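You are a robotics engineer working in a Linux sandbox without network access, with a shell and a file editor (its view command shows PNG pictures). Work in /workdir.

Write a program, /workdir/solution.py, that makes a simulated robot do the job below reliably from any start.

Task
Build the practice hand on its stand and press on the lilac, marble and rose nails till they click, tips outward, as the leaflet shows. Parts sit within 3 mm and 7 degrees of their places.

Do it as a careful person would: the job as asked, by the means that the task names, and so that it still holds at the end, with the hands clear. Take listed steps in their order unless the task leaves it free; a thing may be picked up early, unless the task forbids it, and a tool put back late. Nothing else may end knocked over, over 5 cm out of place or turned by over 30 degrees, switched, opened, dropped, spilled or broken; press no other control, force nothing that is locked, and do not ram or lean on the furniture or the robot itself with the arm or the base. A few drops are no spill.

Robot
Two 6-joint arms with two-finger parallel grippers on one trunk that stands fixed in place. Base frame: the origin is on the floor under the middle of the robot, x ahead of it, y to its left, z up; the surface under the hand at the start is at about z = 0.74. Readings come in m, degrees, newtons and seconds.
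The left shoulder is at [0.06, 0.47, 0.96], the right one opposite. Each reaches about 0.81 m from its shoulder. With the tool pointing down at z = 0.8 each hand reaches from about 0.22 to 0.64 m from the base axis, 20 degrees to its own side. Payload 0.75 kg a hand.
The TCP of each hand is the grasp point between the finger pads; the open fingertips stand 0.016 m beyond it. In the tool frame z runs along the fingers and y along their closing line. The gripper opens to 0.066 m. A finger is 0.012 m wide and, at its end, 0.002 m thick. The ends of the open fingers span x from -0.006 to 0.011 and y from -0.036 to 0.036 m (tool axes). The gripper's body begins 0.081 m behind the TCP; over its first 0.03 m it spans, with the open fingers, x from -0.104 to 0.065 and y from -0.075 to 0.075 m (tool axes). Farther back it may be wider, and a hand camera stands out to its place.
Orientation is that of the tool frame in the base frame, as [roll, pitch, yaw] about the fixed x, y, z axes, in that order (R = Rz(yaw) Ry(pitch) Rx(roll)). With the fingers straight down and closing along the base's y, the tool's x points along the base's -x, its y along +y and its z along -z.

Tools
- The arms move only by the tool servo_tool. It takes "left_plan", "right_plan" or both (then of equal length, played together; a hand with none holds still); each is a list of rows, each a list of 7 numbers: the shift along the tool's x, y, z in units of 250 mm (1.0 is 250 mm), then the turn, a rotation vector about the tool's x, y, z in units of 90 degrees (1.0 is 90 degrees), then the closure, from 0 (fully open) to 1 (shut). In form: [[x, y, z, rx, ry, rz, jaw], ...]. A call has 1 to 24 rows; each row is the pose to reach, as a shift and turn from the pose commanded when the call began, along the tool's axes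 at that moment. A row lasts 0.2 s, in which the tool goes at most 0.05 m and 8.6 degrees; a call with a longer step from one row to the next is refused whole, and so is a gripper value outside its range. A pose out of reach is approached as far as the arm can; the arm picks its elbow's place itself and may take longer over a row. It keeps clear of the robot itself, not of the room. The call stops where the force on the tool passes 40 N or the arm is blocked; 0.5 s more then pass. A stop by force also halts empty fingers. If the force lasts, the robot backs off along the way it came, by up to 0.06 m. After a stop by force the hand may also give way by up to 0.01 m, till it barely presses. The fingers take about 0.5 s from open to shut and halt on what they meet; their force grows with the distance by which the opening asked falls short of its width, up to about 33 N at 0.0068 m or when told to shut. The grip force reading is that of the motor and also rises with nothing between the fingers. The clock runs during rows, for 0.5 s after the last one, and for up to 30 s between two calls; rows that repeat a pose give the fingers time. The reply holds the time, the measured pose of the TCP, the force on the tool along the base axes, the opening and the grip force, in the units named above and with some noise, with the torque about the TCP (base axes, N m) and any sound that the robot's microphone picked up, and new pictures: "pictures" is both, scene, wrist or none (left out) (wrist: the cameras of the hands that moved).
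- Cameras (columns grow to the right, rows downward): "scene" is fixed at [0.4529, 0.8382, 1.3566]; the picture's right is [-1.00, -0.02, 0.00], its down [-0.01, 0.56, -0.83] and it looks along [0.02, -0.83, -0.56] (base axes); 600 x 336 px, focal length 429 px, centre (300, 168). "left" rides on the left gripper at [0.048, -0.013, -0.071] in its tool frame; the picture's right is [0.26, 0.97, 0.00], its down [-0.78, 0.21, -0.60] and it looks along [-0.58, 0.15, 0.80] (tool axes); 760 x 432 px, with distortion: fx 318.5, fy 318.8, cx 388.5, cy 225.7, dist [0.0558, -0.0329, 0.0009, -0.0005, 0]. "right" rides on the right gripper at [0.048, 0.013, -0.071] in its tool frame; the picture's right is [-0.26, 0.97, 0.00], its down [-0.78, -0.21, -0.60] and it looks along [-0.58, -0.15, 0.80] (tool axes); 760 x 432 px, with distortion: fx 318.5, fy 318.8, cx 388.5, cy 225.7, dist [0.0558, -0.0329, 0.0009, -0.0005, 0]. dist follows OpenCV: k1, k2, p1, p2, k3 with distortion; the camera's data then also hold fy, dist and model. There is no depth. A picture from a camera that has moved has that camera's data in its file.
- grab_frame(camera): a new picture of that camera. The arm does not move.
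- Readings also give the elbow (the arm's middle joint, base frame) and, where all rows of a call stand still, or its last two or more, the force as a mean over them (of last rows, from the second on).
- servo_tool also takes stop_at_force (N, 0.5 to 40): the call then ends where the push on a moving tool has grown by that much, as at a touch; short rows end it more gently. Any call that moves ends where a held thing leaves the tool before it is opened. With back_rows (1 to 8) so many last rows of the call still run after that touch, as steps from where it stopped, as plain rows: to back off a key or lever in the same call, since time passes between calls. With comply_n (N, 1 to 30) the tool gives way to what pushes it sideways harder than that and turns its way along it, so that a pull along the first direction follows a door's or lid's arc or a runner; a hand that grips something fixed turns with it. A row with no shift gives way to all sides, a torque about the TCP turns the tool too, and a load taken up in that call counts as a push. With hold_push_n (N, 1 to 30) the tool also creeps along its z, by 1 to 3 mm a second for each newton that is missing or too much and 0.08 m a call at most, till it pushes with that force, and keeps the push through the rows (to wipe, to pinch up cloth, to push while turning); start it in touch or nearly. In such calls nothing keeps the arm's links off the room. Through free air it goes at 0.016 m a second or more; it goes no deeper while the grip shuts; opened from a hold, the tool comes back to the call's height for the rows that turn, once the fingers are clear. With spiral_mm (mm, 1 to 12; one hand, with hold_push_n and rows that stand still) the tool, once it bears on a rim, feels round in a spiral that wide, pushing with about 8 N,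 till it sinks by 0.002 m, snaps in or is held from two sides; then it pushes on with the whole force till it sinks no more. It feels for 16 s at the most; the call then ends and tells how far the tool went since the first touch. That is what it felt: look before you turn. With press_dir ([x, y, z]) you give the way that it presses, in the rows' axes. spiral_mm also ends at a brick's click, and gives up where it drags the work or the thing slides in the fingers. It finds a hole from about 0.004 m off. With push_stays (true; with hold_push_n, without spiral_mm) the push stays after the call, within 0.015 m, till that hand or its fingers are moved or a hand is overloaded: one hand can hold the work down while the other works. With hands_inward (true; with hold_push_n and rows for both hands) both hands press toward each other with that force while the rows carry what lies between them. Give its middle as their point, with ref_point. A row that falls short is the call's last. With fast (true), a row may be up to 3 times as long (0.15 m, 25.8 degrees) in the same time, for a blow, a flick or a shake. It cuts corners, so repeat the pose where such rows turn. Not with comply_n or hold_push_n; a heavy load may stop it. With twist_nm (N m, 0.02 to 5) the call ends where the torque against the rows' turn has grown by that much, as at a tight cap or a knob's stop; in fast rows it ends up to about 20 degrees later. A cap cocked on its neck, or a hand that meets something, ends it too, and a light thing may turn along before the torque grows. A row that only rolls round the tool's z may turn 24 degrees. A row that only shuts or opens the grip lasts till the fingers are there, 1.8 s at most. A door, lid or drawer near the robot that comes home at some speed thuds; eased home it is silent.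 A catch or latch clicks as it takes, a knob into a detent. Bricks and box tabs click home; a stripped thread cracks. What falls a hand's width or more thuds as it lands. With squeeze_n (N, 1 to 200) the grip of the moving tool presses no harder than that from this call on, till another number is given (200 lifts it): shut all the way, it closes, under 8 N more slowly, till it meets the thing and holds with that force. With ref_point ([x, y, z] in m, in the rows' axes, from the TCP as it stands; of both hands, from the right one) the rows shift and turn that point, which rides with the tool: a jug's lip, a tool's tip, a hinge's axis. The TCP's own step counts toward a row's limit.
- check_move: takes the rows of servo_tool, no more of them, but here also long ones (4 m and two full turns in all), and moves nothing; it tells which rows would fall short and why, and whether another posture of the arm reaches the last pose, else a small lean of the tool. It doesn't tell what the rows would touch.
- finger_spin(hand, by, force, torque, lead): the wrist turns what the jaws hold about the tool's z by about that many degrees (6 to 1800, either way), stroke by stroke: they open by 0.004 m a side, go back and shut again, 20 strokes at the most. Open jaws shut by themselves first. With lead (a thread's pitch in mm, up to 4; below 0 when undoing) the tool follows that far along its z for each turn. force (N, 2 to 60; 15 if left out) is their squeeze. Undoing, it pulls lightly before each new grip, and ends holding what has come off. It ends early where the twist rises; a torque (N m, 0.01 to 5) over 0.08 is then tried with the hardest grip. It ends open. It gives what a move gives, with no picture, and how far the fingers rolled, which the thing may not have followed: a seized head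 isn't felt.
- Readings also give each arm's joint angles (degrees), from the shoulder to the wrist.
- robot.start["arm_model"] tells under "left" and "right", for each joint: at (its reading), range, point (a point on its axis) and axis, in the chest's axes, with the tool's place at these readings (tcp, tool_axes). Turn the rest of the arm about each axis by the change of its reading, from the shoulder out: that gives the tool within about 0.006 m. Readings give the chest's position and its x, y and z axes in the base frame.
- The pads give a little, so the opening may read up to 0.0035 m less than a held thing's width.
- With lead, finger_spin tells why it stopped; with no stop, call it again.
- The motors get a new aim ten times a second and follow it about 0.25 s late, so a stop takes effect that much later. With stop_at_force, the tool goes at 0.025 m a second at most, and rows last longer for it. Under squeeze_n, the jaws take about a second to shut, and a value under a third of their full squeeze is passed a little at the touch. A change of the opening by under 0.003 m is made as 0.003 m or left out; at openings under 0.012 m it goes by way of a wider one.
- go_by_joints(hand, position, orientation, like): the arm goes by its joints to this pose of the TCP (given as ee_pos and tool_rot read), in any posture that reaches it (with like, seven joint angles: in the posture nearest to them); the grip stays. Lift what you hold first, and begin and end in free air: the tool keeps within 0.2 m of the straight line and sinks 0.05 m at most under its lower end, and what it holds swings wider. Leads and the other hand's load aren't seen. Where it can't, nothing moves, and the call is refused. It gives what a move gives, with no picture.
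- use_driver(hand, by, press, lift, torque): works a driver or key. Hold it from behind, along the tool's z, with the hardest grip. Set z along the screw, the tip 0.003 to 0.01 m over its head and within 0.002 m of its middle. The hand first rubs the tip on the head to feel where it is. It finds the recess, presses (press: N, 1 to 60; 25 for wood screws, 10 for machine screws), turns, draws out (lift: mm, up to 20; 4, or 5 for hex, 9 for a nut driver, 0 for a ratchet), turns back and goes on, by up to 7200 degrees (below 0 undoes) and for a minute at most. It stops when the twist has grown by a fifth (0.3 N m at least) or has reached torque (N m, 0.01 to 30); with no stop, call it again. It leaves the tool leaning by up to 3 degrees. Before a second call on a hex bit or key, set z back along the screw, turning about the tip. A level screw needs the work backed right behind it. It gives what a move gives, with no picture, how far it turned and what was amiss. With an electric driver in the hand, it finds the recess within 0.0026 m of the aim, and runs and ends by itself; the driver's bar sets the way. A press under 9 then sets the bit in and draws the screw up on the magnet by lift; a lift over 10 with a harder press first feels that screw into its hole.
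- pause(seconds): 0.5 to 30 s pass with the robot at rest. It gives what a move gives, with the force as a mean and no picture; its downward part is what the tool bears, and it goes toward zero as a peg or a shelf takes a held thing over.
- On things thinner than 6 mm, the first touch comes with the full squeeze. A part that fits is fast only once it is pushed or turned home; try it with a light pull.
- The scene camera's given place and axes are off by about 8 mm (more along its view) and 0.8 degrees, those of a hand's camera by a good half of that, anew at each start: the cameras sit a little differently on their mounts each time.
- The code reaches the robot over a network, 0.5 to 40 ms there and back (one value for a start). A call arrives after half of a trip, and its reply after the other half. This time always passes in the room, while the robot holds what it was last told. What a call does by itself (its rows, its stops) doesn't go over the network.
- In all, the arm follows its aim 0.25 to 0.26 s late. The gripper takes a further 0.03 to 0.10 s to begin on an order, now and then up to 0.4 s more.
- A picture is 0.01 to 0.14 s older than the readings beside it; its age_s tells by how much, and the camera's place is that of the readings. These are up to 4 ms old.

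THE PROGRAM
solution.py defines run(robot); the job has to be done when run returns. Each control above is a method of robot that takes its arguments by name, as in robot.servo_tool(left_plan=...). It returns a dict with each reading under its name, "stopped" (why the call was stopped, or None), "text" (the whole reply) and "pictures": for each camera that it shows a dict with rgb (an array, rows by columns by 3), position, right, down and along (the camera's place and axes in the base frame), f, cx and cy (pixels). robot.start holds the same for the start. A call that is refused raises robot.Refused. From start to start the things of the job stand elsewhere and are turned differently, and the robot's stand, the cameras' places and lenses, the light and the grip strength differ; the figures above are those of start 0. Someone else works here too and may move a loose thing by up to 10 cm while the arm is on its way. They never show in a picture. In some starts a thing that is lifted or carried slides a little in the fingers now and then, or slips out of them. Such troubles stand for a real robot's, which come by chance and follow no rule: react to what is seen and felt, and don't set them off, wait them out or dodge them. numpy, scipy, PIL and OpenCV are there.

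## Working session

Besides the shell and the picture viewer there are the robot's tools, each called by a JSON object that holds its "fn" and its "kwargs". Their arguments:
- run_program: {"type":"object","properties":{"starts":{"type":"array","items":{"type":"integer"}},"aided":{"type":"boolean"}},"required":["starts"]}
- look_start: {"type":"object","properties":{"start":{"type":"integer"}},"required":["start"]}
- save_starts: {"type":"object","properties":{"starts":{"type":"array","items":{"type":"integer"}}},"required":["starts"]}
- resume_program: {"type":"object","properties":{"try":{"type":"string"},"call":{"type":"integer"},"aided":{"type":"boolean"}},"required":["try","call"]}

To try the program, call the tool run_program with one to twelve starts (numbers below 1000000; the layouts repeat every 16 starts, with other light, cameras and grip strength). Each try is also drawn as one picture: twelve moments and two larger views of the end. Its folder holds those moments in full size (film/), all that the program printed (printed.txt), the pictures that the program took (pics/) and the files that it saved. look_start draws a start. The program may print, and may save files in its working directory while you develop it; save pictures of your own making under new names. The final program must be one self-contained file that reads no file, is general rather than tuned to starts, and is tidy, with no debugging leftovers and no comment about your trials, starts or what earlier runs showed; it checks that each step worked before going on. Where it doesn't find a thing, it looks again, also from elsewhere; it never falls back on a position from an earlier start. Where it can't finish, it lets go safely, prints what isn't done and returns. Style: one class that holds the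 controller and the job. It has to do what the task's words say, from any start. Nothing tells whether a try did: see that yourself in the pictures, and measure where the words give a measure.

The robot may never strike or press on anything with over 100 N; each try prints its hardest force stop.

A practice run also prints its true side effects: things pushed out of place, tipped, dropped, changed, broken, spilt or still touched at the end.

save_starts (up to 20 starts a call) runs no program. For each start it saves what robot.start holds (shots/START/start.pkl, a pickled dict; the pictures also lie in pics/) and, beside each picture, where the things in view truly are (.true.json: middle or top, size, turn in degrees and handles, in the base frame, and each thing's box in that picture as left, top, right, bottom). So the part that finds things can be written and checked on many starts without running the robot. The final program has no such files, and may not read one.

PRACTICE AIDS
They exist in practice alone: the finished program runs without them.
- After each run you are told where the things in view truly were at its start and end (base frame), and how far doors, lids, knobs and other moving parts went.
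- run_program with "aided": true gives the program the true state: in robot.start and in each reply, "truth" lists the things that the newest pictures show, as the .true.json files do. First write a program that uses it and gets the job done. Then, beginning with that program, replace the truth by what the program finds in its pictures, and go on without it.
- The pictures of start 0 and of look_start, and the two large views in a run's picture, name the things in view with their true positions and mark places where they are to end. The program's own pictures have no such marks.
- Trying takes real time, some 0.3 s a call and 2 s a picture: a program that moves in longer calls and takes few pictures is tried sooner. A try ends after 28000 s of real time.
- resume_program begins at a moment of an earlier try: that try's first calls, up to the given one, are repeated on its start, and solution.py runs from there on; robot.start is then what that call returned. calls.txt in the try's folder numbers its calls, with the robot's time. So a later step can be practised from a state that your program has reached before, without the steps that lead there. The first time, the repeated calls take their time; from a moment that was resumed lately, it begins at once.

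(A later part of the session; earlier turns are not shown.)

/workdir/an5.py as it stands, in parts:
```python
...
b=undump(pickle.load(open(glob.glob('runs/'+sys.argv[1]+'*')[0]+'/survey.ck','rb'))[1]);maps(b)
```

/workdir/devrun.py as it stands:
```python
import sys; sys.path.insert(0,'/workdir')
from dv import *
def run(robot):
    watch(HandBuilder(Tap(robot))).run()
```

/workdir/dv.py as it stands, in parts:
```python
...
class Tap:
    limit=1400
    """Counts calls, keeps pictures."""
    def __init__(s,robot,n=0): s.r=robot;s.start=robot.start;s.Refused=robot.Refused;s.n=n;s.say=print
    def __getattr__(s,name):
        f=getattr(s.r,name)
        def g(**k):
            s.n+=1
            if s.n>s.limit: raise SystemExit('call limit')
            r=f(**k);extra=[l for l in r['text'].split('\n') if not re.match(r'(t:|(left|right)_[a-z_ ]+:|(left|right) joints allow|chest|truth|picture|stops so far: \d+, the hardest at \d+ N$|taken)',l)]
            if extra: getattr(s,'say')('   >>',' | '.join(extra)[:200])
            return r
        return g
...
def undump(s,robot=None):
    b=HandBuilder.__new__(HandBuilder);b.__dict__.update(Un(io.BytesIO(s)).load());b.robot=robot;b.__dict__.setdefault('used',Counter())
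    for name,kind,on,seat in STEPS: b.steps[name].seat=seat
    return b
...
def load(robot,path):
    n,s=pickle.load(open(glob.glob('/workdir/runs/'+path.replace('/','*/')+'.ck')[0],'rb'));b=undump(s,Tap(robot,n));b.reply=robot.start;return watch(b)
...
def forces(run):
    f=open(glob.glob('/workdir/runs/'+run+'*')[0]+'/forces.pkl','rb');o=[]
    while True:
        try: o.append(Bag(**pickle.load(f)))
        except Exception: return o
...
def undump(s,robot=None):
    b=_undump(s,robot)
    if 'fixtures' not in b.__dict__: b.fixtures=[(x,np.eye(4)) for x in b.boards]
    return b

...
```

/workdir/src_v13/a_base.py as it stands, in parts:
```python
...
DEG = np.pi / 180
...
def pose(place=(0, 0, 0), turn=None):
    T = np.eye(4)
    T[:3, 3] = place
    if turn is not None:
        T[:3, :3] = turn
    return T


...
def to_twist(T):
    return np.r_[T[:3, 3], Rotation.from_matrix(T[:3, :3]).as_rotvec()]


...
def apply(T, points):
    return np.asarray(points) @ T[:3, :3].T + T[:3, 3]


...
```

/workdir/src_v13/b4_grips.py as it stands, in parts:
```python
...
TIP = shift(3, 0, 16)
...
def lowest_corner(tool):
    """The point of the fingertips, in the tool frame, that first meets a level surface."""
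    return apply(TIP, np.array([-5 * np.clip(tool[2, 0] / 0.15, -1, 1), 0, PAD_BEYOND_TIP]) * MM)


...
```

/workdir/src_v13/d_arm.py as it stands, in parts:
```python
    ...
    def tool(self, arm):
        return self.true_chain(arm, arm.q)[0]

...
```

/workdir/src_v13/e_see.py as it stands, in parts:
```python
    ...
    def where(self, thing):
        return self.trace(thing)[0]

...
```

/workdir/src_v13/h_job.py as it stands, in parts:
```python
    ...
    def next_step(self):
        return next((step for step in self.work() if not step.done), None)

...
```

{"fn": "run_program", "kwargs": {"starts": [147,148,149,150,151,152,153,154,155,156,157,172]}}

```text
start 147: the program ran to its end; ended at 1899 s after 932 calls; force stops 0; side effects: none; picture: runs/091_start147/film.png
truly, at the start (base frame, m): hand stand middle [0.476, 0.068, 0.759], turned -87.0 degrees; purple cradle bar middle [0.286, 0.204, 0.754], turned 105.0 degrees; practice palm middle [0.493, 0.277, 0.758], turned -16.0 degrees; long practice finger middle [0.432, -0.09, 0.754], turned -90.0 degrees; practice thumb middle [0.446, -0.13, 0.755], turned -90.0 degrees; medium practice finger middle [0.437, -0.17, 0.754], turned -90.0 degrees; short practice finger middle [0.449, -0.211, 0.754], turned 77.0 degrees; medium practice finger middle [0.433, -0.299, 0.749], turned -53.0 degrees; marble nail middle [0.322, -0.09, 0.76], turned -90.0 degrees; lilac nail middle [0.322, -0.13, 0.76], turned -90.0 degrees; rose nail middle [0.322, -0.17, 0.76], turned -90.0 degrees; marble nail middle [0.322, -0.21, 0.76], turned -90.0 degrees; lilac nail middle [0.322, -0.25, 0.76], turned -90.0 degrees; finger board middle [0.395, -0.17, 0.749], turned -90.0 degrees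; palm board middle [0.41, 0.275, 0.743], turned -90.0 degrees; leaflet middle [0.708, 0.04, 0.873], turned -91.0 degrees
truly, at the end (base frame, m): hand stand middle [0.477, 0.068, 0.759], turned -87.0 degrees; purple cradle bar middle [0.41, 0.074, 0.76], turned -87.0 degrees; practice palm middle [0.504, 0.075, 0.776], turned -86.0 degrees; long practice finger middle [0.407, 0.06, 0.775], turned -81.0 degrees; practice thumb middle [0.478, 0.016, 0.775], turned -34.0 degrees; medium practice finger middle [0.42, 0.034, 0.775], turned -67.0 degrees; short practice finger middle [0.423, 0.113, 0.775], turned -107.0 degrees; medium practice finger middle [0.41, 0.088, 0.775], turned -92.0 degrees; marble nail middle [0.361, 0.053, 0.78], turned -84.0 degrees; lilac nail middle [0.381, 0.018, 0.78], turned -70.0 degrees; rose nail middle [0.46, -0.011, 0.78], turned -33.0 degrees; marble nail middle [0.368, 0.089, 0.78], turned -91.0 degrees; lilac nail middle [0.391, 0.124, 0.781], turned -107.0 degrees; palm board middle [0.41, 0.275, 0.743], turned -90.0 degrees; finger board middle [0.395, -0.17, 0.749], turned -90.0 degrees
ring finger: the medium finger is not where it was
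The hand is built and all five nails have clicked.

start 148: the program ran to its end; ended at 1771 s after 874 calls; force stops 0; side effects: none; picture: runs/091_start148/film.png
truly, at the start (base frame, m): hand stand middle [0.533, 0.052, 0.759], turned -87.0 degrees; purple cradle bar middle [0.383, 0.266, 0.754], turned 125.0 degrees; practice palm middle [0.591, 0.284, 0.758], turned 144.0 degrees; long practice finger middle [0.501, -0.07, 0.754], turned -90.0 degrees; practice thumb middle [0.546, -0.13, 0.755], turned -90.0 degrees; medium practice finger middle [0.627, -0.169, 0.749], turned 83.0 degrees; short practice finger middle [0.545, -0.21, 0.754], turned -90.0 degrees; medium practice finger middle [0.54, -0.302, 0.748], turned -118.0 degrees; marble nail middle [0.422, -0.09, 0.76], turned -90.0 degrees; lilac nail middle [0.422, -0.13, 0.76], turned -90.0 degrees; rose nail middle [0.422, -0.17, 0.76], turned -90.0 degrees; marble nail middle [0.422, -0.21, 0.76], turned -90.0 degrees; lilac nail middle [0.422, -0.25, 0.76], turned -90.0 degrees; palm board middle [0.511, 0.281, 0.743], turned -87.0 degrees; finger board middle [0.495, -0.17, 0.749], turned -90.0 degrees
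truly, at the end (base frame, m): hand stand middle [0.5, 0.1, 0.759], turned -88.0 degrees; purple cradle bar middle [0.434, 0.107, 0.76], turned -88.0 degrees; practice palm middle [0.527, 0.106, 0.776], turned -87.0 degrees; long practice finger middle [0.43, 0.092, 0.775], turned -80.0 degrees; practice thumb middle [0.499, 0.047, 0.775], turned -36.0 degrees; medium practice finger middle [0.433, 0.122, 0.775], turned -96.0 degrees; short practice finger middle [0.447, 0.146, 0.775], turned -108.0 degrees; medium practice finger middle [0.443, 0.066, 0.775], turned -67.0 degrees; marble nail middle [0.384, 0.084, 0.78], turned -80.0 degrees; lilac nail middle [0.405, 0.05, 0.78], turned -67.0 degrees; rose nail middle [0.48, 0.021, 0.78], turned -36.0 degrees; marble nail middle [0.392, 0.127, 0.78], turned -96.0 degrees; lilac nail middle [0.415, 0.157, 0.781], turned -112.0 degrees; palm board middle [0.511, 0.281, 0.743], turned -87.0 degrees; finger board middle [0.495, -0.17, 0.749], turned -90.0 degrees
thumb: the thumb slipped out
The hand is built and all five nails have clicked.

start 149: the program ran to its end; ended at 1996 s after 995 calls; force stops 0; side effects: none; picture: runs/091_start149/film.png
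truly, at the start (base frame, m): hand stand middle [0.472, 0.053, 0.759], turned -84.0 degrees; purple cradle bar middle [0.317, 0.277, 0.756], turned -96.0 degrees; practice palm middle [0.453, 0.287, 0.758], turned 58.0 degrees; long practice finger middle [0.398, -0.089, 0.754], turned -88.0 degrees; practice thumb middle [0.532, -0.146, 0.749], turned 133.0 degrees; medium practice finger middle [0.437, -0.17, 0.754], turned -90.0 degrees; short practice finger middle [0.445, -0.21, 0.754], turned -90.0 degrees; medium practice finger middle [0.396, -0.266, 0.754], turned -113.0 degrees; marble nail middle [0.322, -0.09, 0.76], turned -90.0 degrees; lilac nail middle [0.322, -0.13, 0.76], turned -90.0 degrees; rose nail middle [0.322, -0.17, 0.76], turned -90.0 degrees; marble nail middle [0.322, -0.21, 0.76], turned -90.0 degrees; lilac nail middle [0.322, -0.25, 0.76], turned -90.0 degrees; finger board middle [0.395, -0.17, 0.749], turned -90.0 degrees; palm board middle [0.394, 0.268, 0.743], turned -96.0 degrees; leaflet middle [0.748, 0.085, 0.873], turned -105.0 degrees
truly, at the end (base frame, m): hand stand middle [0.47, 0.056, 0.759], turned -86.0 degrees; purple cradle bar middle [0.403, 0.06, 0.76], turned -86.0 degrees; practice palm middle [0.497, 0.062, 0.776], turned -86.0 degrees; long practice finger middle [0.401, 0.046, 0.775], turned -79.0 degrees; practice thumb middle [0.471, 0.003, 0.775], turned -35.0 degrees; medium practice finger middle [0.403, 0.076, 0.775], turned -94.0 degrees; short practice finger middle [0.416, 0.1, 0.775], turned -106.0 degrees; medium practice finger middle [0.415, 0.02, 0.775], turned -65.0 degrees; marble nail middle [0.355, 0.037, 0.78], turned -82.0 degrees; lilac nail middle [0.377, 0.003, 0.78], turned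 -66.0 degrees; rose nail middle [0.452, -0.023, 0.78], turned -34.0 degrees; marble nail middle [0.362, 0.079, 0.78], turned -92.0 degrees; lilac nail middle [0.384, 0.109, 0.781], turned -106.0 degrees; palm board middle [0.394, 0.268, 0.743], turned -96.0 degrees; finger board middle [0.395, -0.17, 0.749], turned -90.0 degrees
cradle bar: the cradle bar does not sit in its place
ring finger: the medium finger is not where it was
ring nail: the right hand does not get to its place
ring nail: the right hand does not get to its place
thumb nail: the thumb nail does not come to hang over its finger
The hand is built and all five nails have clicked.

start 150: the program ran to its end; ended at 1853 s after 958 calls; force stops 1, the hardest at 43 N; side effects: none; picture: runs/091_start150/film.png
truly, at the start (base frame, m): hand stand middle [0.487, 0.005, 0.759], turned -88.0 degrees; purple cradle bar middle [0.325, 0.189, 0.755], turned 63.0 degrees; practice palm middle [0.485, 0.228, 0.758], turned 16.0 degrees; long practice finger middle [0.482, -0.14, 0.754], turned -90.0 degrees; practice thumb middle [0.496, -0.18, 0.755], turned -90.0 degrees; medium practice finger middle [0.487, -0.22, 0.754], turned -90.0 degrees; short practice finger middle [0.495, -0.26, 0.754], turned -90.0 degrees; medium practice finger middle [0.457, -0.32, 0.754], turned -88.0 degrees; marble nail middle [0.372, -0.14, 0.76], turned -90.0 degrees; lilac nail middle [0.372, -0.18, 0.76], turned -90.0 degrees; rose nail middle [0.372, -0.22, 0.76], turned -90.0 degrees; marble nail middle [0.372, -0.26, 0.76], turned -90.0 degrees; lilac nail middle [0.372, -0.3, 0.76], turned -90.0 degrees; finger board middle [0.445, -0.22, 0.749], turned -90.0 degrees; palm board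 middle [0.449, 0.219, 0.743], turned -90.0 degrees
truly, at the end (base frame, m): hand stand middle [0.46, 0.027, 0.759], turned -87.0 degrees; purple cradle bar middle [0.394, 0.033, 0.76], turned -87.0 degrees; practice palm middle [0.487, 0.033, 0.776], turned -87.0 degrees; long practice finger middle [0.39, 0.019, 0.775], turned -80.0 degrees; practice thumb middle [0.459, -0.025, 0.775], turned -37.0 degrees; medium practice finger middle [0.403, -0.008, 0.775], turned -67.0 degrees; short practice finger middle [0.407, 0.073, 0.775], turned -108.0 degrees; medium practice finger middle [0.394, 0.047, 0.775], turned -93.0 degrees; marble nail middle [0.344, 0.011, 0.78], turned -80.0 degrees; lilac nail middle [0.364, -0.024, 0.78], turned -66.0 degrees; rose nail middle [0.439, -0.052, 0.78], turned -37.0 degrees; marble nail middle [0.352, 0.049, 0.78], turned -93.0 degrees; lilac nail middle [0.375, 0.083, 0.781], turned -108.0 degrees; finger board middle [0.445, -0.22, 0.749], turned -90.0 degrees; palm board middle [0.449, 0.217, 0.743], turned -90.0 degrees
little nail: the left hand was stopped
The hand is built and all five nails have clicked.

start 151: the program ran to its end; ended at 1602 s after 792 calls; force stops 0; side effects: none; picture: runs/091_start151/film.png
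truly, at the start (base frame, m): hand stand middle [0.456, 0.076, 0.759], turned -84.0 degrees; purple cradle bar middle [0.347, 0.28, 0.756], turned -87.0 degrees; practice palm middle [0.491, 0.284, 0.758], turned -37.0 degrees; long practice finger middle [0.364, -0.12, 0.754], turned 173.0 degrees; practice thumb middle [0.499, -0.067, 0.754], turned 107.0 degrees; medium practice finger middle [0.437, -0.17, 0.754], turned -90.0 degrees; short practice finger middle [0.445, -0.21, 0.754], turned -90.0 degrees; medium practice finger middle [0.434, -0.31, 0.75], turned -162.0 degrees; marble nail middle [0.322, -0.09, 0.76], turned -90.0 degrees; lilac nail middle [0.322, -0.13, 0.76], turned -90.0 degrees; rose nail middle [0.322, -0.17, 0.76], turned -90.0 degrees; marble nail middle [0.322, -0.21, 0.76], turned -90.0 degrees; lilac nail middle [0.322, -0.25, 0.76], turned -90.0 degrees; finger board middle [0.395, -0.17, 0.749], turned -90.0 degrees; palm board middle [0.425, 0.283, 0.743], turned -87.0 degrees
truly, at the end (base frame, m): hand stand middle [0.457, 0.075, 0.759], turned -84.0 degrees; purple cradle bar middle [0.39, 0.078, 0.76], turned -84.0 degrees; practice palm middle [0.484, 0.082, 0.776], turned -84.0 degrees; long practice finger middle [0.388, 0.062, 0.775], turned -77.0 degrees; practice thumb middle [0.46, 0.023, 0.775], turned -33.0 degrees; medium practice finger middle [0.389, 0.092, 0.775], turned -92.0 degrees; short practice finger middle [0.4, 0.117, 0.775], turned -104.0 degrees; medium practice finger middle [0.402, 0.037, 0.775], turned -63.0 degrees; marble nail middle [0.342, 0.052, 0.78], turned -79.0 degrees; lilac nail middle [0.364, 0.018, 0.78], turned -63.0 degrees; rose nail middle [0.442, -0.005, 0.78], turned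 -33.0 degrees; marble nail middle [0.347, 0.094, 0.78], turned -90.0 degrees; lilac nail middle [0.367, 0.125, 0.781], turned -103.0 degrees; palm board middle [0.425, 0.283, 0.743], turned -87.0 degrees; finger board middle [0.395, -0.17, 0.749], turned -90.0 degrees
thumb: the thumb is not where it was
The hand is built and all five nails have clicked.

start 152: the program ran to its end; ended at 1687 s after 857 calls; force stops 0; side effects: none; picture: runs/091_start152/film.png
truly, at the start (base frame, m): hand stand middle [0.479, 0.049, 0.759], turned -87.0 degrees; purple cradle bar middle [0.317, 0.262, 0.756], turned 88.0 degrees; practice palm middle [0.465, 0.234, 0.758], turned 90.0 degrees; long practice finger middle [0.535, -0.165, 0.748], turned -146.0 degrees; practice thumb middle [0.446, -0.13, 0.755], turned -90.0 degrees; medium practice finger middle [0.437, -0.17, 0.754], turned -90.0 degrees; short practice finger middle [0.445, -0.21, 0.754], turned -90.0 degrees; medium practice finger middle [0.411, -0.292, 0.752], turned 49.0 degrees; marble nail middle [0.322, -0.09, 0.76], turned -90.0 degrees; lilac nail middle [0.322, -0.13, 0.76], turned -90.0 degrees; rose nail middle [0.322, -0.17, 0.76], turned -90.0 degrees; marble nail middle [0.322, -0.21, 0.76], turned -90.0 degrees; lilac nail middle [0.322, -0.25, 0.76], turned -90.0 degrees; finger board middle [0.395, -0.17, 0.749], turned -90.0 degrees; palm board middle [0.428, 0.248, 0.743], turned -89.0 degrees; leaflet middle [0.728, 0.132, 0.873], turned -87.0 degrees
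truly, at the end (base frame, m): hand stand middle [0.479, 0.049, 0.759], turned -87.0 degrees; purple cradle bar middle [0.413, 0.055, 0.76], turned -87.0 degrees; practice palm middle [0.506, 0.055, 0.776], turned -86.0 degrees; long practice finger middle [0.409, 0.041, 0.775], turned -81.0 degrees; practice thumb middle [0.479, -0.003, 0.775], turned -34.0 degrees; medium practice finger middle [0.413, 0.069, 0.775], turned -94.0 degrees; short practice finger middle [0.424, 0.096, 0.775], turned -109.0 degrees; medium practice finger middle [0.423, 0.015, 0.775], turned -66.0 degrees; marble nail middle [0.362, 0.034, 0.78], turned -82.0 degrees; lilac nail middle [0.384, -0.002, 0.78], turned -67.0 degrees; rose nail middle [0.461, -0.03, 0.78], turned -35.0 degrees; marble nail middle [0.371, 0.072, 0.78], turned -92.0 degrees; lilac nail middle [0.392, 0.106, 0.781], turned -110.0 degrees; palm board middle [0.428, 0.248, 0.743], turned -89.0 degrees; finger board middle [0.395, -0.17, 0.749], turned -90.0 degrees
The hand is built and all five nails have clicked.

start 153: the program ran to its end; ended at 1478 s after 759 calls; force stops 0; side effects: none; picture: runs/091_start153/film.png
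truly, at the start (base frame, m): hand stand middle [0.499, 0.011, 0.759], turned -82.0 degrees; purple cradle bar middle [0.334, 0.222, 0.756], turned -131.0 degrees; practice palm middle [0.502, 0.222, 0.758], turned 3.0 degrees; long practice finger middle [0.482, -0.14, 0.754], turned -90.0 degrees; practice thumb middle [0.496, -0.18, 0.755], turned -90.0 degrees; medium practice finger middle [0.58, -0.246, 0.748], turned 31.0 degrees; short practice finger middle [0.495, -0.26, 0.754], turned -90.0 degrees; medium practice finger middle [0.487, -0.3, 0.754], turned -90.0 degrees; marble nail middle [0.372, -0.14, 0.76], turned -90.0 degrees; lilac nail middle [0.372, -0.18, 0.76], turned -90.0 degrees; rose nail middle [0.372, -0.22, 0.76], turned -90.0 degrees; marble nail middle [0.372, -0.26, 0.76], turned -90.0 degrees; lilac nail middle [0.372, -0.3, 0.76], turned -90.0 degrees; finger board middle [0.445, -0.22, 0.749], turned -90.0 degrees; palm board middle [0.425, 0.225, 0.743], turned -97.0 degrees
truly, at the end (base frame, m): hand stand middle [0.456, 0.034, 0.759], turned -81.0 degrees; purple cradle bar middle [0.389, 0.033, 0.76], turned -80.0 degrees; practice palm middle [0.482, 0.043, 0.776], turned -80.0 degrees; long practice finger middle [0.387, 0.018, 0.775], turned -74.0 degrees; practice thumb middle [0.462, -0.018, 0.775], turned -28.0 degrees; medium practice finger middle [0.387, 0.046, 0.775], turned -86.0 degrees; short practice finger middle [0.397, 0.074, 0.775], turned -100.0 degrees; medium practice finger middle [0.404, -0.006, 0.775], turned -59.0 degrees; marble nail middle [0.342, 0.004, 0.78], turned -74.0 degrees; lilac nail middle [0.368, -0.028, 0.78], turned -61.0 degrees; rose nail middle [0.447, -0.047, 0.78], turned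 -29.0 degrees; marble nail middle [0.345, 0.043, 0.78], turned -89.0 degrees; lilac nail middle [0.364, 0.08, 0.781], turned -99.0 degrees; palm board middle [0.423, 0.228, 0.743], turned -96.0 degrees; finger board middle [0.445, -0.22, 0.749], turned -90.0 degrees
The hand is built and all five nails have clicked.

start 154: the program ran to its end; ended at 1761 s after 870 calls; force stops 0; side effects: none; picture: runs/091_start154/film.png
truly, at the start (base frame, m): hand stand middle [0.443, 0.072, 0.759], turned -90.0 degrees; purple cradle bar middle [0.283, 0.195, 0.754], turned 81.0 degrees; practice palm middle [0.467, 0.246, 0.758], turned 2.0 degrees; long practice finger middle [0.409, -0.076, 0.754], turned -110.0 degrees; practice thumb middle [0.446, -0.13, 0.755], turned -90.0 degrees; medium practice finger middle [0.44, -0.172, 0.754], turned 93.0 degrees; short practice finger middle [0.445, -0.21, 0.754], turned -90.0 degrees; medium practice finger middle [0.437, -0.25, 0.754], turned -90.0 degrees; marble nail middle [0.322, -0.09, 0.76], turned -90.0 degrees; lilac nail middle [0.322, -0.13, 0.76], turned -90.0 degrees; rose nail middle [0.322, -0.17, 0.76], turned -90.0 degrees; marble nail middle [0.322, -0.21, 0.76], turned -90.0 degrees; lilac nail middle [0.322, -0.25, 0.76], turned -90.0 degrees; palm board middle [0.41, 0.275, 0.743], turned -90.0 degrees; finger board middle [0.395, -0.17, 0.749], turned -90.0 degrees; leaflet middle [0.741, 0.114, 0.873], turned -98.0 degrees
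truly, at the end (base frame, m): hand stand middle [0.446, 0.074, 0.759], turned -89.0 degrees; purple cradle bar middle [0.38, 0.083, 0.76], turned -89.0 degrees; practice palm middle [0.473, 0.08, 0.776], turned -89.0 degrees; long practice finger middle [0.375, 0.069, 0.775], turned -83.0 degrees; practice thumb middle [0.444, 0.022, 0.775], turned -38.0 degrees; medium practice finger middle [0.389, 0.041, 0.775], turned -67.0 degrees; short practice finger middle [0.394, 0.122, 0.775], turned -111.0 degrees; medium practice finger middle [0.38, 0.098, 0.775], turned -97.0 degrees; marble nail middle [0.329, 0.063, 0.78], turned -84.0 degrees; lilac nail middle [0.35, 0.025, 0.78], turned -70.0 degrees; rose nail middle [0.424, -0.004, 0.78], turned -36.0 degrees; marble nail middle [0.338, 0.103, 0.78], turned -95.0 degrees; lilac nail middle [0.362, 0.134, 0.781], turned -110.0 degrees; palm board middle [0.41, 0.275, 0.743], turned -90.0 degrees; finger board middle [0.395, -0.17, 0.749], turned -90.0 degrees
ring nail: the jaws did not close on the marble nail as they should
The hand is built and all five nails have clicked.

start 155: the program ran to its end; ended at 1542 s after 794 calls; force stops 0; side effects: none; picture: runs/091_start155/film.png
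truly, at the start (base frame, m): hand stand middle [0.519, 0.012, 0.759], turned -95.0 degrees; purple cradle bar middle [0.327, 0.221, 0.756], turned 72.0 degrees; practice palm middle [0.487, 0.257, 0.758], turned 125.0 degrees; long practice finger middle [0.583, -0.231, 0.748], turned -30.0 degrees; practice thumb middle [0.473, -0.125, 0.755], turned -72.0 degrees; medium practice finger middle [0.487, -0.22, 0.754], turned -90.0 degrees; short practice finger middle [0.495, -0.26, 0.754], turned -90.0 degrees; medium practice finger middle [0.461, -0.34, 0.751], turned -125.0 degrees; marble nail middle [0.372, -0.14, 0.76], turned -90.0 degrees; lilac nail middle [0.372, -0.18, 0.76], turned -90.0 degrees; rose nail middle [0.372, -0.22, 0.76], turned -90.0 degrees; marble nail middle [0.372, -0.26, 0.76], turned -90.0 degrees; lilac nail middle [0.372, -0.3, 0.76], turned -90.0 degrees; finger board middle [0.445, -0.22, 0.749], turned -90.0 degrees; palm board middle [0.413, 0.238, 0.743], turned -81.0 degrees
truly, at the end (base frame, m): hand stand middle [0.464, 0.038, 0.759], turned -96.0 degrees; purple cradle bar middle [0.4, 0.054, 0.76], turned -97.0 degrees; practice palm middle [0.492, 0.039, 0.776], turned -96.0 degrees; long practice finger middle [0.394, 0.041, 0.775], turned -90.0 degrees; practice thumb middle [0.456, -0.014, 0.775], turned -46.0 degrees; medium practice finger middle [0.402, 0.013, 0.775], turned -77.0 degrees; short practice finger middle [0.418, 0.091, 0.775], turned -115.0 degrees; medium practice finger middle [0.401, 0.068, 0.775], turned -102.0 degrees; marble nail middle [0.347, 0.04, 0.78], turned -90.0 degrees; lilac nail middle [0.362, 0.003, 0.78], turned -77.0 degrees; rose nail middle [0.432, -0.037, 0.78],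 turned -46.0 degrees; marble nail middle [0.36, 0.077, 0.78], turned -101.0 degrees; lilac nail middle [0.387, 0.105, 0.781], turned -117.0 degrees; palm board middle [0.413, 0.238, 0.743], turned -81.0 degrees; finger board middle [0.445, -0.22, 0.749], turned -90.0 degrees
The hand is built and all five nails have clicked.

start 156: the program ran to its end; ended at 1525 s after 741 calls; force stops 1, the hardest at 44 N; side effects: none; picture: runs/091_start156/film.png
truly, at the start (base frame, m): hand stand middle [0.522, 0.018, 0.759], turned 86.0 degrees; purple cradle bar middle [0.352, 0.161, 0.756], turned 8.0 degrees; practice palm middle [0.508, 0.237, 0.758], turned -86.0 degrees; long practice finger middle [0.411, -0.179, 0.754], turned -1.0 degrees; practice thumb middle [0.541, -0.145, 0.755], turned -123.0 degrees; medium practice finger middle [0.487, -0.22, 0.754], turned -90.0 degrees; short practice finger middle [0.495, -0.26, 0.754], turned -90.0 degrees; medium practice finger middle [0.442, -0.357, 0.748], turned 71.0 degrees; marble nail middle [0.372, -0.14, 0.76], turned -90.0 degrees; lilac nail middle [0.372, -0.18, 0.76], turned -90.0 degrees; rose nail middle [0.372, -0.22, 0.76], turned -90.0 degrees; marble nail middle [0.372, -0.26, 0.76], turned -90.0 degrees; finger board middle [0.445, -0.22, 0.749], turned -90.0 degrees; palm board middle [0.441, 0.219, 0.743], turned -87.0 degrees
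truly, at the end (base frame, m): hand stand middle [0.383, -0.008, 0.759], turned 88.0 degrees; purple cradle bar middle [0.448, -0.02, 0.76], turned 88.0 degrees; practice palm middle [0.355, -0.011, 0.776], turned 88.0 degrees; long practice finger middle [0.453, -0.006, 0.775], turned 94.0 degrees; practice thumb middle [0.388, 0.045, 0.775], turned 140.0 degrees; medium practice finger middle [0.447, -0.035, 0.775], turned 79.0 degrees; short practice finger middle [0.434, -0.06, 0.775], turned 66.0 degrees; medium practice finger middle [0.442, 0.023, 0.775], turned 110.0 degrees; marble nail middle [0.488, -0.043, 0.78], turned 87.0 degrees; lilac nail middle [0.465, -0.074, 0.781], turned 68.0 degrees; rose nail middle [0.409, 0.07, 0.78], turned 139.0 degrees; marble nail middle [0.5, -0.003, 0.78], turned 95.0 degrees; lilac nail middle [0.481, 0.037, 0.78], turned 108.0 degrees; palm board middle [0.441, 0.219, 0.743], turned -87.0 degrees; finger board middle [0.445, -0.22, 0.749], turned -90.0 degrees
ring nail: the right hand was stopped
The hand is built and all five nails have clicked.

start 157: the program ran to its end; ended at 1779 s after 902 calls; force stops 0; side effects: none; picture: runs/091_start157/film.png
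truly, at the start (base frame, m): hand stand middle [0.488, 0.0, 0.759], turned -94.0 degrees; purple cradle bar middle [0.349, 0.245, 0.756], turned -165.0 degrees; practice palm middle [0.516, 0.219, 0.758], turned 4.0 degrees; long practice finger middle [0.482, -0.14, 0.754], turned -90.0 degrees; practice thumb middle [0.496, -0.18, 0.755], turned -90.0 degrees; medium practice finger middle [0.444, -0.234, 0.754], turned -118.0 degrees; short practice finger middle [0.581, -0.29, 0.748], turned 37.0 degrees; medium practice finger middle [0.467, -0.316, 0.754], turned -96.0 degrees; marble nail middle [0.372, -0.14, 0.76], turned -90.0 degrees; lilac nail middle [0.372, -0.18, 0.76], turned -90.0 degrees; rose nail middle [0.372, -0.22, 0.76], turned -90.0 degrees; marble nail middle [0.372, -0.26, 0.76], turned -90.0 degrees; lilac nail middle [0.372, -0.3, 0.76], turned -90.0 degrees; finger board middle [0.445, -0.22, 0.749], turned -90.0 degrees; palm board middle [0.465, 0.251, 0.743], turned -88.0 degrees
truly, at the end (base frame, m): hand stand middle [0.455, 0.051, 0.759], turned -96.0 degrees; purple cradle bar middle [0.39, 0.067, 0.76], turned -95.0 degrees; practice palm middle [0.483, 0.052, 0.776], turned -95.0 degrees; long practice finger middle [0.384, 0.051, 0.775], turned -87.0 degrees; practice thumb middle [0.447, -0.001, 0.775], turned -45.0 degrees; medium practice finger middle [0.395, 0.024, 0.775], turned -74.0 degrees; short practice finger middle [0.408, 0.104, 0.775], turned -115.0 degrees; medium practice finger middle [0.393, 0.081, 0.775], turned -102.0 degrees; marble nail middle [0.337, 0.049, 0.78], turned -87.0 degrees; lilac nail middle [0.355, 0.012, 0.78], turned -75.0 degrees; rose nail middle [0.424, -0.025, 0.78], turned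 -44.0 degrees; marble nail middle [0.352, 0.09, 0.78], turned -100.0 degrees; lilac nail middle [0.377, 0.118, 0.781], turned -114.0 degrees; palm board middle [0.465, 0.251, 0.743], turned -88.0 degrees; finger board middle [0.444, -0.22, 0.749], turned -90.0 degrees
The hand is built and all five nails have clicked.

start 172: the program ran to its end; ended at 1939 s after 985 calls; force stops 0; side effects: none; picture: runs/091_start172/film.png
truly, at the start (base frame, m): hand stand middle [0.522, 0.018, 0.759], turned 86.0 degrees; purple cradle bar middle [0.352, 0.161, 0.756], turned 8.0 degrees; practice palm middle [0.508, 0.237, 0.758], turned -86.0 degrees; long practice finger middle [0.411, -0.179, 0.754], turned -1.0 degrees; practice thumb middle [0.541, -0.145, 0.755], turned -123.0 degrees; medium practice finger middle [0.487, -0.22, 0.754], turned -90.0 degrees; short practice finger middle [0.495, -0.26, 0.754], turned -90.0 degrees; medium practice finger middle [0.442, -0.357, 0.748], turned 71.0 degrees; marble nail middle [0.372, -0.14, 0.76], turned -90.0 degrees; lilac nail middle [0.372, -0.18, 0.76], turned -90.0 degrees; rose nail middle [0.372, -0.22, 0.76], turned -90.0 degrees; marble nail middle [0.372, -0.26, 0.76], turned -90.0 degrees; finger board middle [0.445, -0.22, 0.749], turned -90.0 degrees; palm board middle [0.441, 0.219, 0.743], turned -87.0 degrees
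truly, at the end (base frame, m): hand stand middle [0.374, -0.022, 0.759], turned 89.0 degrees; purple cradle bar middle [0.44, -0.034, 0.76], turned 89.0 degrees; practice palm middle [0.347, -0.026, 0.776], turned 88.0 degrees; long practice finger middle [0.445, -0.021, 0.775], turned 94.0 degrees; practice thumb middle [0.379, 0.03, 0.775], turned 141.0 degrees; medium practice finger middle [0.434, 0.007, 0.775], turned 108.0 degrees; short practice finger middle [0.426, -0.074, 0.775], turned 68.0 degrees; medium practice finger middle [0.438, -0.049, 0.775], turned 81.0 degrees; marble nail middle [0.479, -0.056, 0.78], turned 81.0 degrees; lilac nail middle [0.457, -0.087, 0.781], turned 70.0 degrees; rose nail middle [0.399, 0.055, 0.78], turned 142.0 degrees; marble nail middle [0.491, -0.018, 0.78], turned 95.0 degrees; lilac nail middle [0.474, 0.02, 0.78], turned 107.0 degrees; palm board middle [0.441, 0.219, 0.743], turned -87.0 degrees; finger board middle [0.445, -0.22, 0.749], turned -90.0 degrees
ring nail: the right hand finds nothing to press on
ring nail: the ring nail did not click
index nail: the index nail does not sit in its place
The hand is built and all five nails have clicked.
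```

```bash
cd /workdir; cat an7.py; cat > an9.py <<'P'
from dv import *
import sys
def wrap(a): return (a+180)%360-180
def rel(tr,p):
    if not tr: return None
    ns=[t for t in tr if 'nail' in t['name'] and norm(np.array(t['centre'])-p)<0.012]
    if not ns: return None
    n=ns[0];fs=[t for t in tr if ('finger' in t['name'] or 'thumb' in t['name']) and 'board' not in t['name'] and t['centre'][2]>0.77]
    def side(f):
        d=np.array(n['centre'][:2])-f['centre'][:2];a=np.radians(f['yaw']);return abs(d@[np.cos(a),np.sin(a)])
    fs=[f for f in fs if side(f)<0.006]
    if not fs: return None
    f=min(fs,key=side);return wrap(n['yaw']-f['yaw'])
for run in sorted(glob.glob('runs/%s*'%sys.argv[1])):
    F=forces(run[5:]);pics=sorted(int(p[-8:-4]) for p in glob.glob(run+'/s0*.pkl')+glob.glob(run+'/s1*.pkl'))
    G=[]
    for c in F:
        if 'press_on' in c.who and 'bear_down' in c.who and 'hold_palm' not in c.who:
            if G and c.n-G[-1][-1].n==1: G[-1].append(c)
            else: G.append([c])
    for g in G:
        p=apply(g[0].tool,TIP[:3,3]);tr=lambda n:pickle.load(open(run+'/s%04d.pkl'%n,'rb'))[3]
        before=[r for r in (rel(tr(n),p) for n in [n for n in pics if n<g[0].n][-3:]) if r is not None]
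        after=[r for r in (rel(tr(n),p) for n in [n for n in pics if n>g[-1].n][:14]) if r is not None]
        s,h,pp,_=pickle.load(open(run+'/s%04d.pkl'%[n for n in pics if n<g[0].n][-1],'rb'));b=undump(s);st=b.next_step();N=b.where(st.thing)[:3,:3]
        d=[N.T@(apply(c.tool,lowest_corner(c.tool))-apply(g[0].tool,lowest_corner(g[0].tool)))*1e3 for c in g]
        tw_=[to_twist(g[0].tool[:3,:3] is None or pose(np.zeros(3),c.tool[:3,:3]@g[0].tool[:3,:3].T))[5]/DEG for c in g]
        print(run[-3:],g[0].n,st.name[:6],g[0].arm[0],'z',(N.T@g[0].tool[:3,2])[:2]*57,'n%d F%.0f'%(len(g),max(c.f[2] for c in g)),'slide',d[-1][:2],'max %.1f'%max(norm(x[:2]) for x in d),'twist %.1f'%tw_[-1],'yaw',before[-1:],'->',after[:1],'STOP' if g[-1].stopped else '')
P
python3 an9.py 088 2>&1 | cut -c1-150
```

```text
from dv import *
# per nail: estimated misfit before release, after release, before press; true relative yaw after release and at the end
def rel(tr,st,b):
    seat=b.seat_of(b.steps[st])[:3,3]
    ns=[t for t in tr if 'nail' in t['name'] and norm(np.array(t['centre'][:2])-seat[:2])<0.016]
    if not ns: return None
    n=ns[0];fs=[t for t in tr if ('finger' in t['name'] or 'thumb' in t['name']) and 'board' not in t['name']]
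    def d(f):
        a=np.radians(f['yaw']);v=np.array(n['centre'][:2])-f['centre'][:2];return abs(v@[np.cos(a),np.sin(a)])
    f=min(fs,key=d,default=None)
    return None if f is None or d(f)>0.006 else round((n['yaw']-f['yaw']+180)%360-180)
for d in sorted(glob.glob('runs/'+sys.argv[1]+'*')):
    L=open(d+'/log.txt').read().splitlines();st=None;last=None;out=[]
    for i,l in enumerate(L):
        m=re.search(r'== (\w+ nail) fail',l)
        if m: st=m[1]
        elif '== ' in l and 'DONE' not in l: st=None
        if st and (l.endswith('let_go') or l.endswith('hold_palm')):
            pre=next((x for x in L[i::-1] if ' look ' in x),None);post=next((x for x in L[i:] if ' look ' in x),None)
            if l.endswith('let_go') and not('off' in pre and any('aligned' in x for x in L[i-3:i])): continue
            if l.endswith('hold_palm'): post=[x for x in L[i:i+30] if ' look ' in x][1:2] or [post];post=post[0]
            n=int(post[:4]);b,v=replay(d+'/s%04d.pkl'%n)
            g=lambda x:np.array(x.split('off [')[1].rstrip(']').split(),float) if 'off [' in x else np.full(6,np.nan)
            if l.endswith('let_go'): out.append('\n   %4d %-6s rel %s -> %s true %s'%(n,st[:6],g(pre)[[0,1,2,3,4,5]],g(post)[[0,1,5]],rel(v.truth,st,b)))
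            else: out.append(' | press %.1f true %s'%(g(post)[5],rel(v.truth,st,b)))
    print(d[5:],''.join(out))
119 409 middle r z [-0.1 22.8] n6 F26 slide [-0.9 -1.7] max 2.0 twist -0.1 yaw [-1.0] -> [-1.0] 
119 513 ring n l z [ 0.2 30.1] n6 F27 slide [-0.1 -1.2] max 1.8 twist 0.5 yaw [0.0] -> [0.0] 
119 578 index  r z [ 0.1 23.1] n7 F33 slide [-0.1 -1.3] max 1.3 twist -0.4 yaw [-1.0] -> [0.0] 
119 700 little l z [-0.4 23.6] n6 F23 slide [-1.2 -0.9] max 1.4 twist 0.4 yaw [1.0] -> [3.0] 
119 772 thumb  r z [-0.  23.1] n5 F16 slide [-0.7 -0.8] max 1.1 twist -0.1 yaw [1.0] -> [0.0] 
132 460 middle r z [-17.3  24.9] n5 F21 slide [ 0.1 -0.6] max 0.6 twist -0.2 yaw [-2.0] -> [-2.0] 
132 565 ring n l z [-0.2 42.4] n7 F38 slide [ 0.8 -1.6] max 2.0 twist 0.1 yaw [-1.0] -> [] 
132 627 index  r z [ 0.3 30.3] n5 F24 slide [ 0.  -0.5] max 0.8 twist -0.1 yaw [] -> [] 
132 740 little l z [-0.7 30.1] n6 F25 slide [-0.7 -0.2] max 1.5 twist 0.2 yaw [0.0] -> [] 
132 811 thumb  r z [ 0.3 30.1] n3 F10 slide [-0.6 -0.7] max 0.9 twist 0.3 yaw [] -> [] 
133 445 middle r z [-0.1 22.9] n6 F26 slide [-1.5 -1.7] max 2.2 twist -0.5 yaw [-2.0] -> [-3.0] 
133 546 ring n r z [-17.6  23.8] n5 F24 slide [ 1.2 -0.1] max 1.2 twist -0.4 yaw [-1.0] -> [-3.0] 
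133 607 index  r z [ 0.2 29.9] n4 F19 slide [-0.6  0.4] max 0.7 twist -0.3 yaw [1.0] -> [1.0] 
133 714 little l z [-0.8 29.9] n4 F14 slide [ 0.1 -0.2] max 0.5 twist 0.0 yaw [-1.0] -> [-2.0] 
133 778 thumb  r z [-0.2 30.3] n5 F20 slide [-0.6 -1.2] max 1.5 twist -0.0 yaw [-1.0] -> [-1.0] 
134 434 middle r z [-0.1 22.8] n4 F12 slide [ 0.3 -0.6] max 1.1 twist -0.5 yaw [2.0] -> [1.0] 
134 495 ring n r z [-0.2 29.6] n4 F19 slide [ 0.9 -0.2] max 0.9 twist -0.5 yaw [0.0] -> [-2.0] 
134 562 index  r z [ 0.3 22.9] n5 F14 slide [-0.3 -1.7] max 1.7 twist 0.1 yaw [1.0] -> [] 
134 674 little l z [-0.4 30.1] n6 F27 slide [-1. -1.] max 1.4 twist 0.8 yaw [0.0] -> [2.0] 
134 741 thumb  r z [-0.1 23.3] n7 F30 slide [ 0.5 -2.6] max 2.6 twist 0.1 yaw [] -> [] 
135 420 middle r z [-0.1 23.2] n5 F22 slide [ 1.2 -1. ] max 1.6 twist -0.6 yaw [1.0] -> [1.0] 
135 533 ring n l z [-0. 30.] n4 F12 slide [-1.7 -0.2] max 1.7 twist 0.0 yaw [1.0] -> [3.0] 
135 597 index  r z [-0.1 23.1] n4 F17 slide [ 0.7 -0.6] max 0.9 twist -0.4 yaw [-1.0] -> [-1.0] 
135 703 little l z [-0.5 30.4] n5 F19 slide [ 0.2 -1.3] max 1.3 twist 0.4 yaw [0.0] -> [-1.0] 
135 773 thumb  r z [-0.  23.1] n7 F33 slide [-0.6 -0.6] max 0.8 twist 0.2 yaw [-1.0] -> [-1.0] 
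136 407 middle r z [ 0.4 22.3] n6 F25 slide [ 0.5 -1.8] max 2.2 twist -0.3 yaw [1.0] -> [-1.0] 
136 473 ring n r z [-17.2  24.5] n3 F16 slide [1.  0.1] max 1.0 twist -0.7 yaw [1.0] -> [-1.0] 
136 543 index  r z [-0.  30.6] n5 F28 slide [ 1.  -1.4] max 1.7 twist -0.1 yaw [-1.0] -> [-2.0] 
136 650 little l z [-0.5 22.9] n5 F17 slide [ 1.1 -1.1] max 1.8 twist 0.2 yaw [-1.0] -> [0.0] 
136 724 thumb  r z [-0.1 30.3] n5 F21 slide [-1.  -1.2] max 1.6 twist 0.5 yaw [0.0] -> [0.0] 
137 455 middle r z [ 0.5 23.2] n4 F15 slide [ 1.4 -1.4] max 2.0 twist -0.5 yaw [1.0] -> [-1.0] 
137 514 ring n r z [ 0.4 29.6] n3 F18 slide [-0.2 -0.2] max 0.7 twist -0.7 yaw [-1.0] -> [-2.0] 
137 694 index  r z [ 0.  23.2] n5 F20 slide [ 2.  -0.2] max 2.1 twist -0.5 yaw [0.0] -> [-2.0] 
137 814 little l z [-0.2 30.2] n6 F34 slide [-0.7 -0.3] max 0.8 twist 1.1 yaw [] -> [] 
137 876 thumb  r z [-0.1 23.4] n6 F24 slide [-0.4 -0.8] max 1.1 twist -0.2 yaw [-2.0] -> [-1.0] 
138 430 middle r z [-0.1 29.8] n4 F18 slide [ 1.1 -0.4] max 1.2 twist -0.8 yaw [-2.0] -> [] 
138 529 ring n l z [ 0.6 29.9] n4 F17 slide [-0.9 -1.2] max 1.5 twist 0.6 yaw [0.0] -> [] 
138 592 index  r z [ 0.1 23.4] n5 F19 slide [ 0.2 -1.8] max 2.0 twist -0.3 yaw [1.0] -> [] 
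139 407 middle r z [ 0.2 29.9] n4 F19 slide [ 1.  -0.3] max 1.3 twist -0.7 yaw [1.0] -> [-1.0] 
139 527 ring n l z [ 0.6 29.9] n4 F16 slide [-0.2 -1.7] max 1.7 twist 0.4 yaw [2.0] -> [2.0] 
139 589 index  r z [-0.1 23. ] n7 F33 slide [ 0.7 -1.1] max 2.0 twist -0.5 yaw [0.0] -> [-1.0] 
139 697 little l z [-1.5 23.1] n4 F11 slide [ 1. -2.] max 2.2 twist -0.5 yaw [1.0] -> [0.0] 
139 764 thumb  r z [ 0. 23.] n6 F28 slide [ 0.5 -0.1] max 0.5 twist -0.1 yaw [0.0] -> [0.0] 
140 653 middle l z [-20.  -11.3] n4 F16 slide [ 1.4 -0.1] max 1.4 twist 0.1 yaw [0.0] -> [-1.0] 
140 803 ring n l z [-19.6 -11.4] n8 F33 slide [ 3.  -1.9] max 3.6 twist 0.3 yaw [-1.0] -> [-2.0] STOP
140 845 ring n l z [-25.5 -15.6] n4 F18 slide [2. 1.] max 2.3 twist 0.0 yaw [-1.0] -> [-2.0] 
140 1002 index  l z [-25.8  14.7] n5 F23 slide [ 0.4 -0.1] max 0.6 twist -0.3 yaw [-2.0] -> [] 
140 1156 little r z [ 31.4 -18.8] n7 F34 slide [-2.1 -3.2] max 3.8 twist -0.9 yaw [0.0] -> [-1.0] STOP
140 1196 little l z [-26.  -15.5] n5 F20 slide [1.7 2.4] max 2.9 twist -0.8 yaw [-1.0] -> [-8.0] 
140 1329 thumb  l z [-0.1 23.5] n3 F13 slide [-0.5 -0.2] max 0.6 twist -0.0 yaw [] -> [] 
141 408 middle r z [-0.1 22.8] n6 F24 slide [-0.7  0.2] max 1.1 twist -0.4 yaw [] -> [] 
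141 557 ring n l z [-0.1 29.8] n5 F20 slide [-0.8 -1. ] max 1.6 twist 0.1 yaw [] -> [] 
141 616 index  r z [-0. 23.] n5 F24 slide [ 0.7 -0.2] max 0.7 twist -0.6 yaw [] -> [] 
141 757 little l z [ 0.2 22.7] n6 F28 slide [-1.8 -1.4] max 2.2 twist -0.2 yaw [] -> [] 
141 822 thumb  r z [-0.  23.1] n6 F27 slide [ 0.4 -1.3] max 1.4 twist -0.3 yaw [] -> [] 
146 454 middle r z [-17.1  24.7] n5 F20 slide [-0.1 -0.4] max 0.6 twist -0.3 yaw [-2.0] -> [-3.0] 
146 562 ring n l z [ 0.2 22.5] n6 F30 slide [ 0.6 -0.4] max 1.2 twist 0.5 yaw [0.0] -> [1.0] 
146 620 index  r z [-0.1 30.2] n6 F28 slide [ 1.6 -1.6] max 2.2 twist -0.7 yaw [1.0] -> [0.0] 
146 726 little l z [-0.4 23.4] n6 F22 slide [-0.4 -1. ] max 1.2 twist 0.3 yaw [2.0] -> [3.0] 
146 786 thumb  r z [ 0.1 30.4] n5 F22 slide [-1.3 -2.4] max 2.7 twist 0.2 yaw [1.0] -> [0.0] 
```

```bash
cd /workdir; cp devrun.py solution.py; sed -i 's/limit=1400/limit=1800/' dv.py
```

```text
(no output)
```

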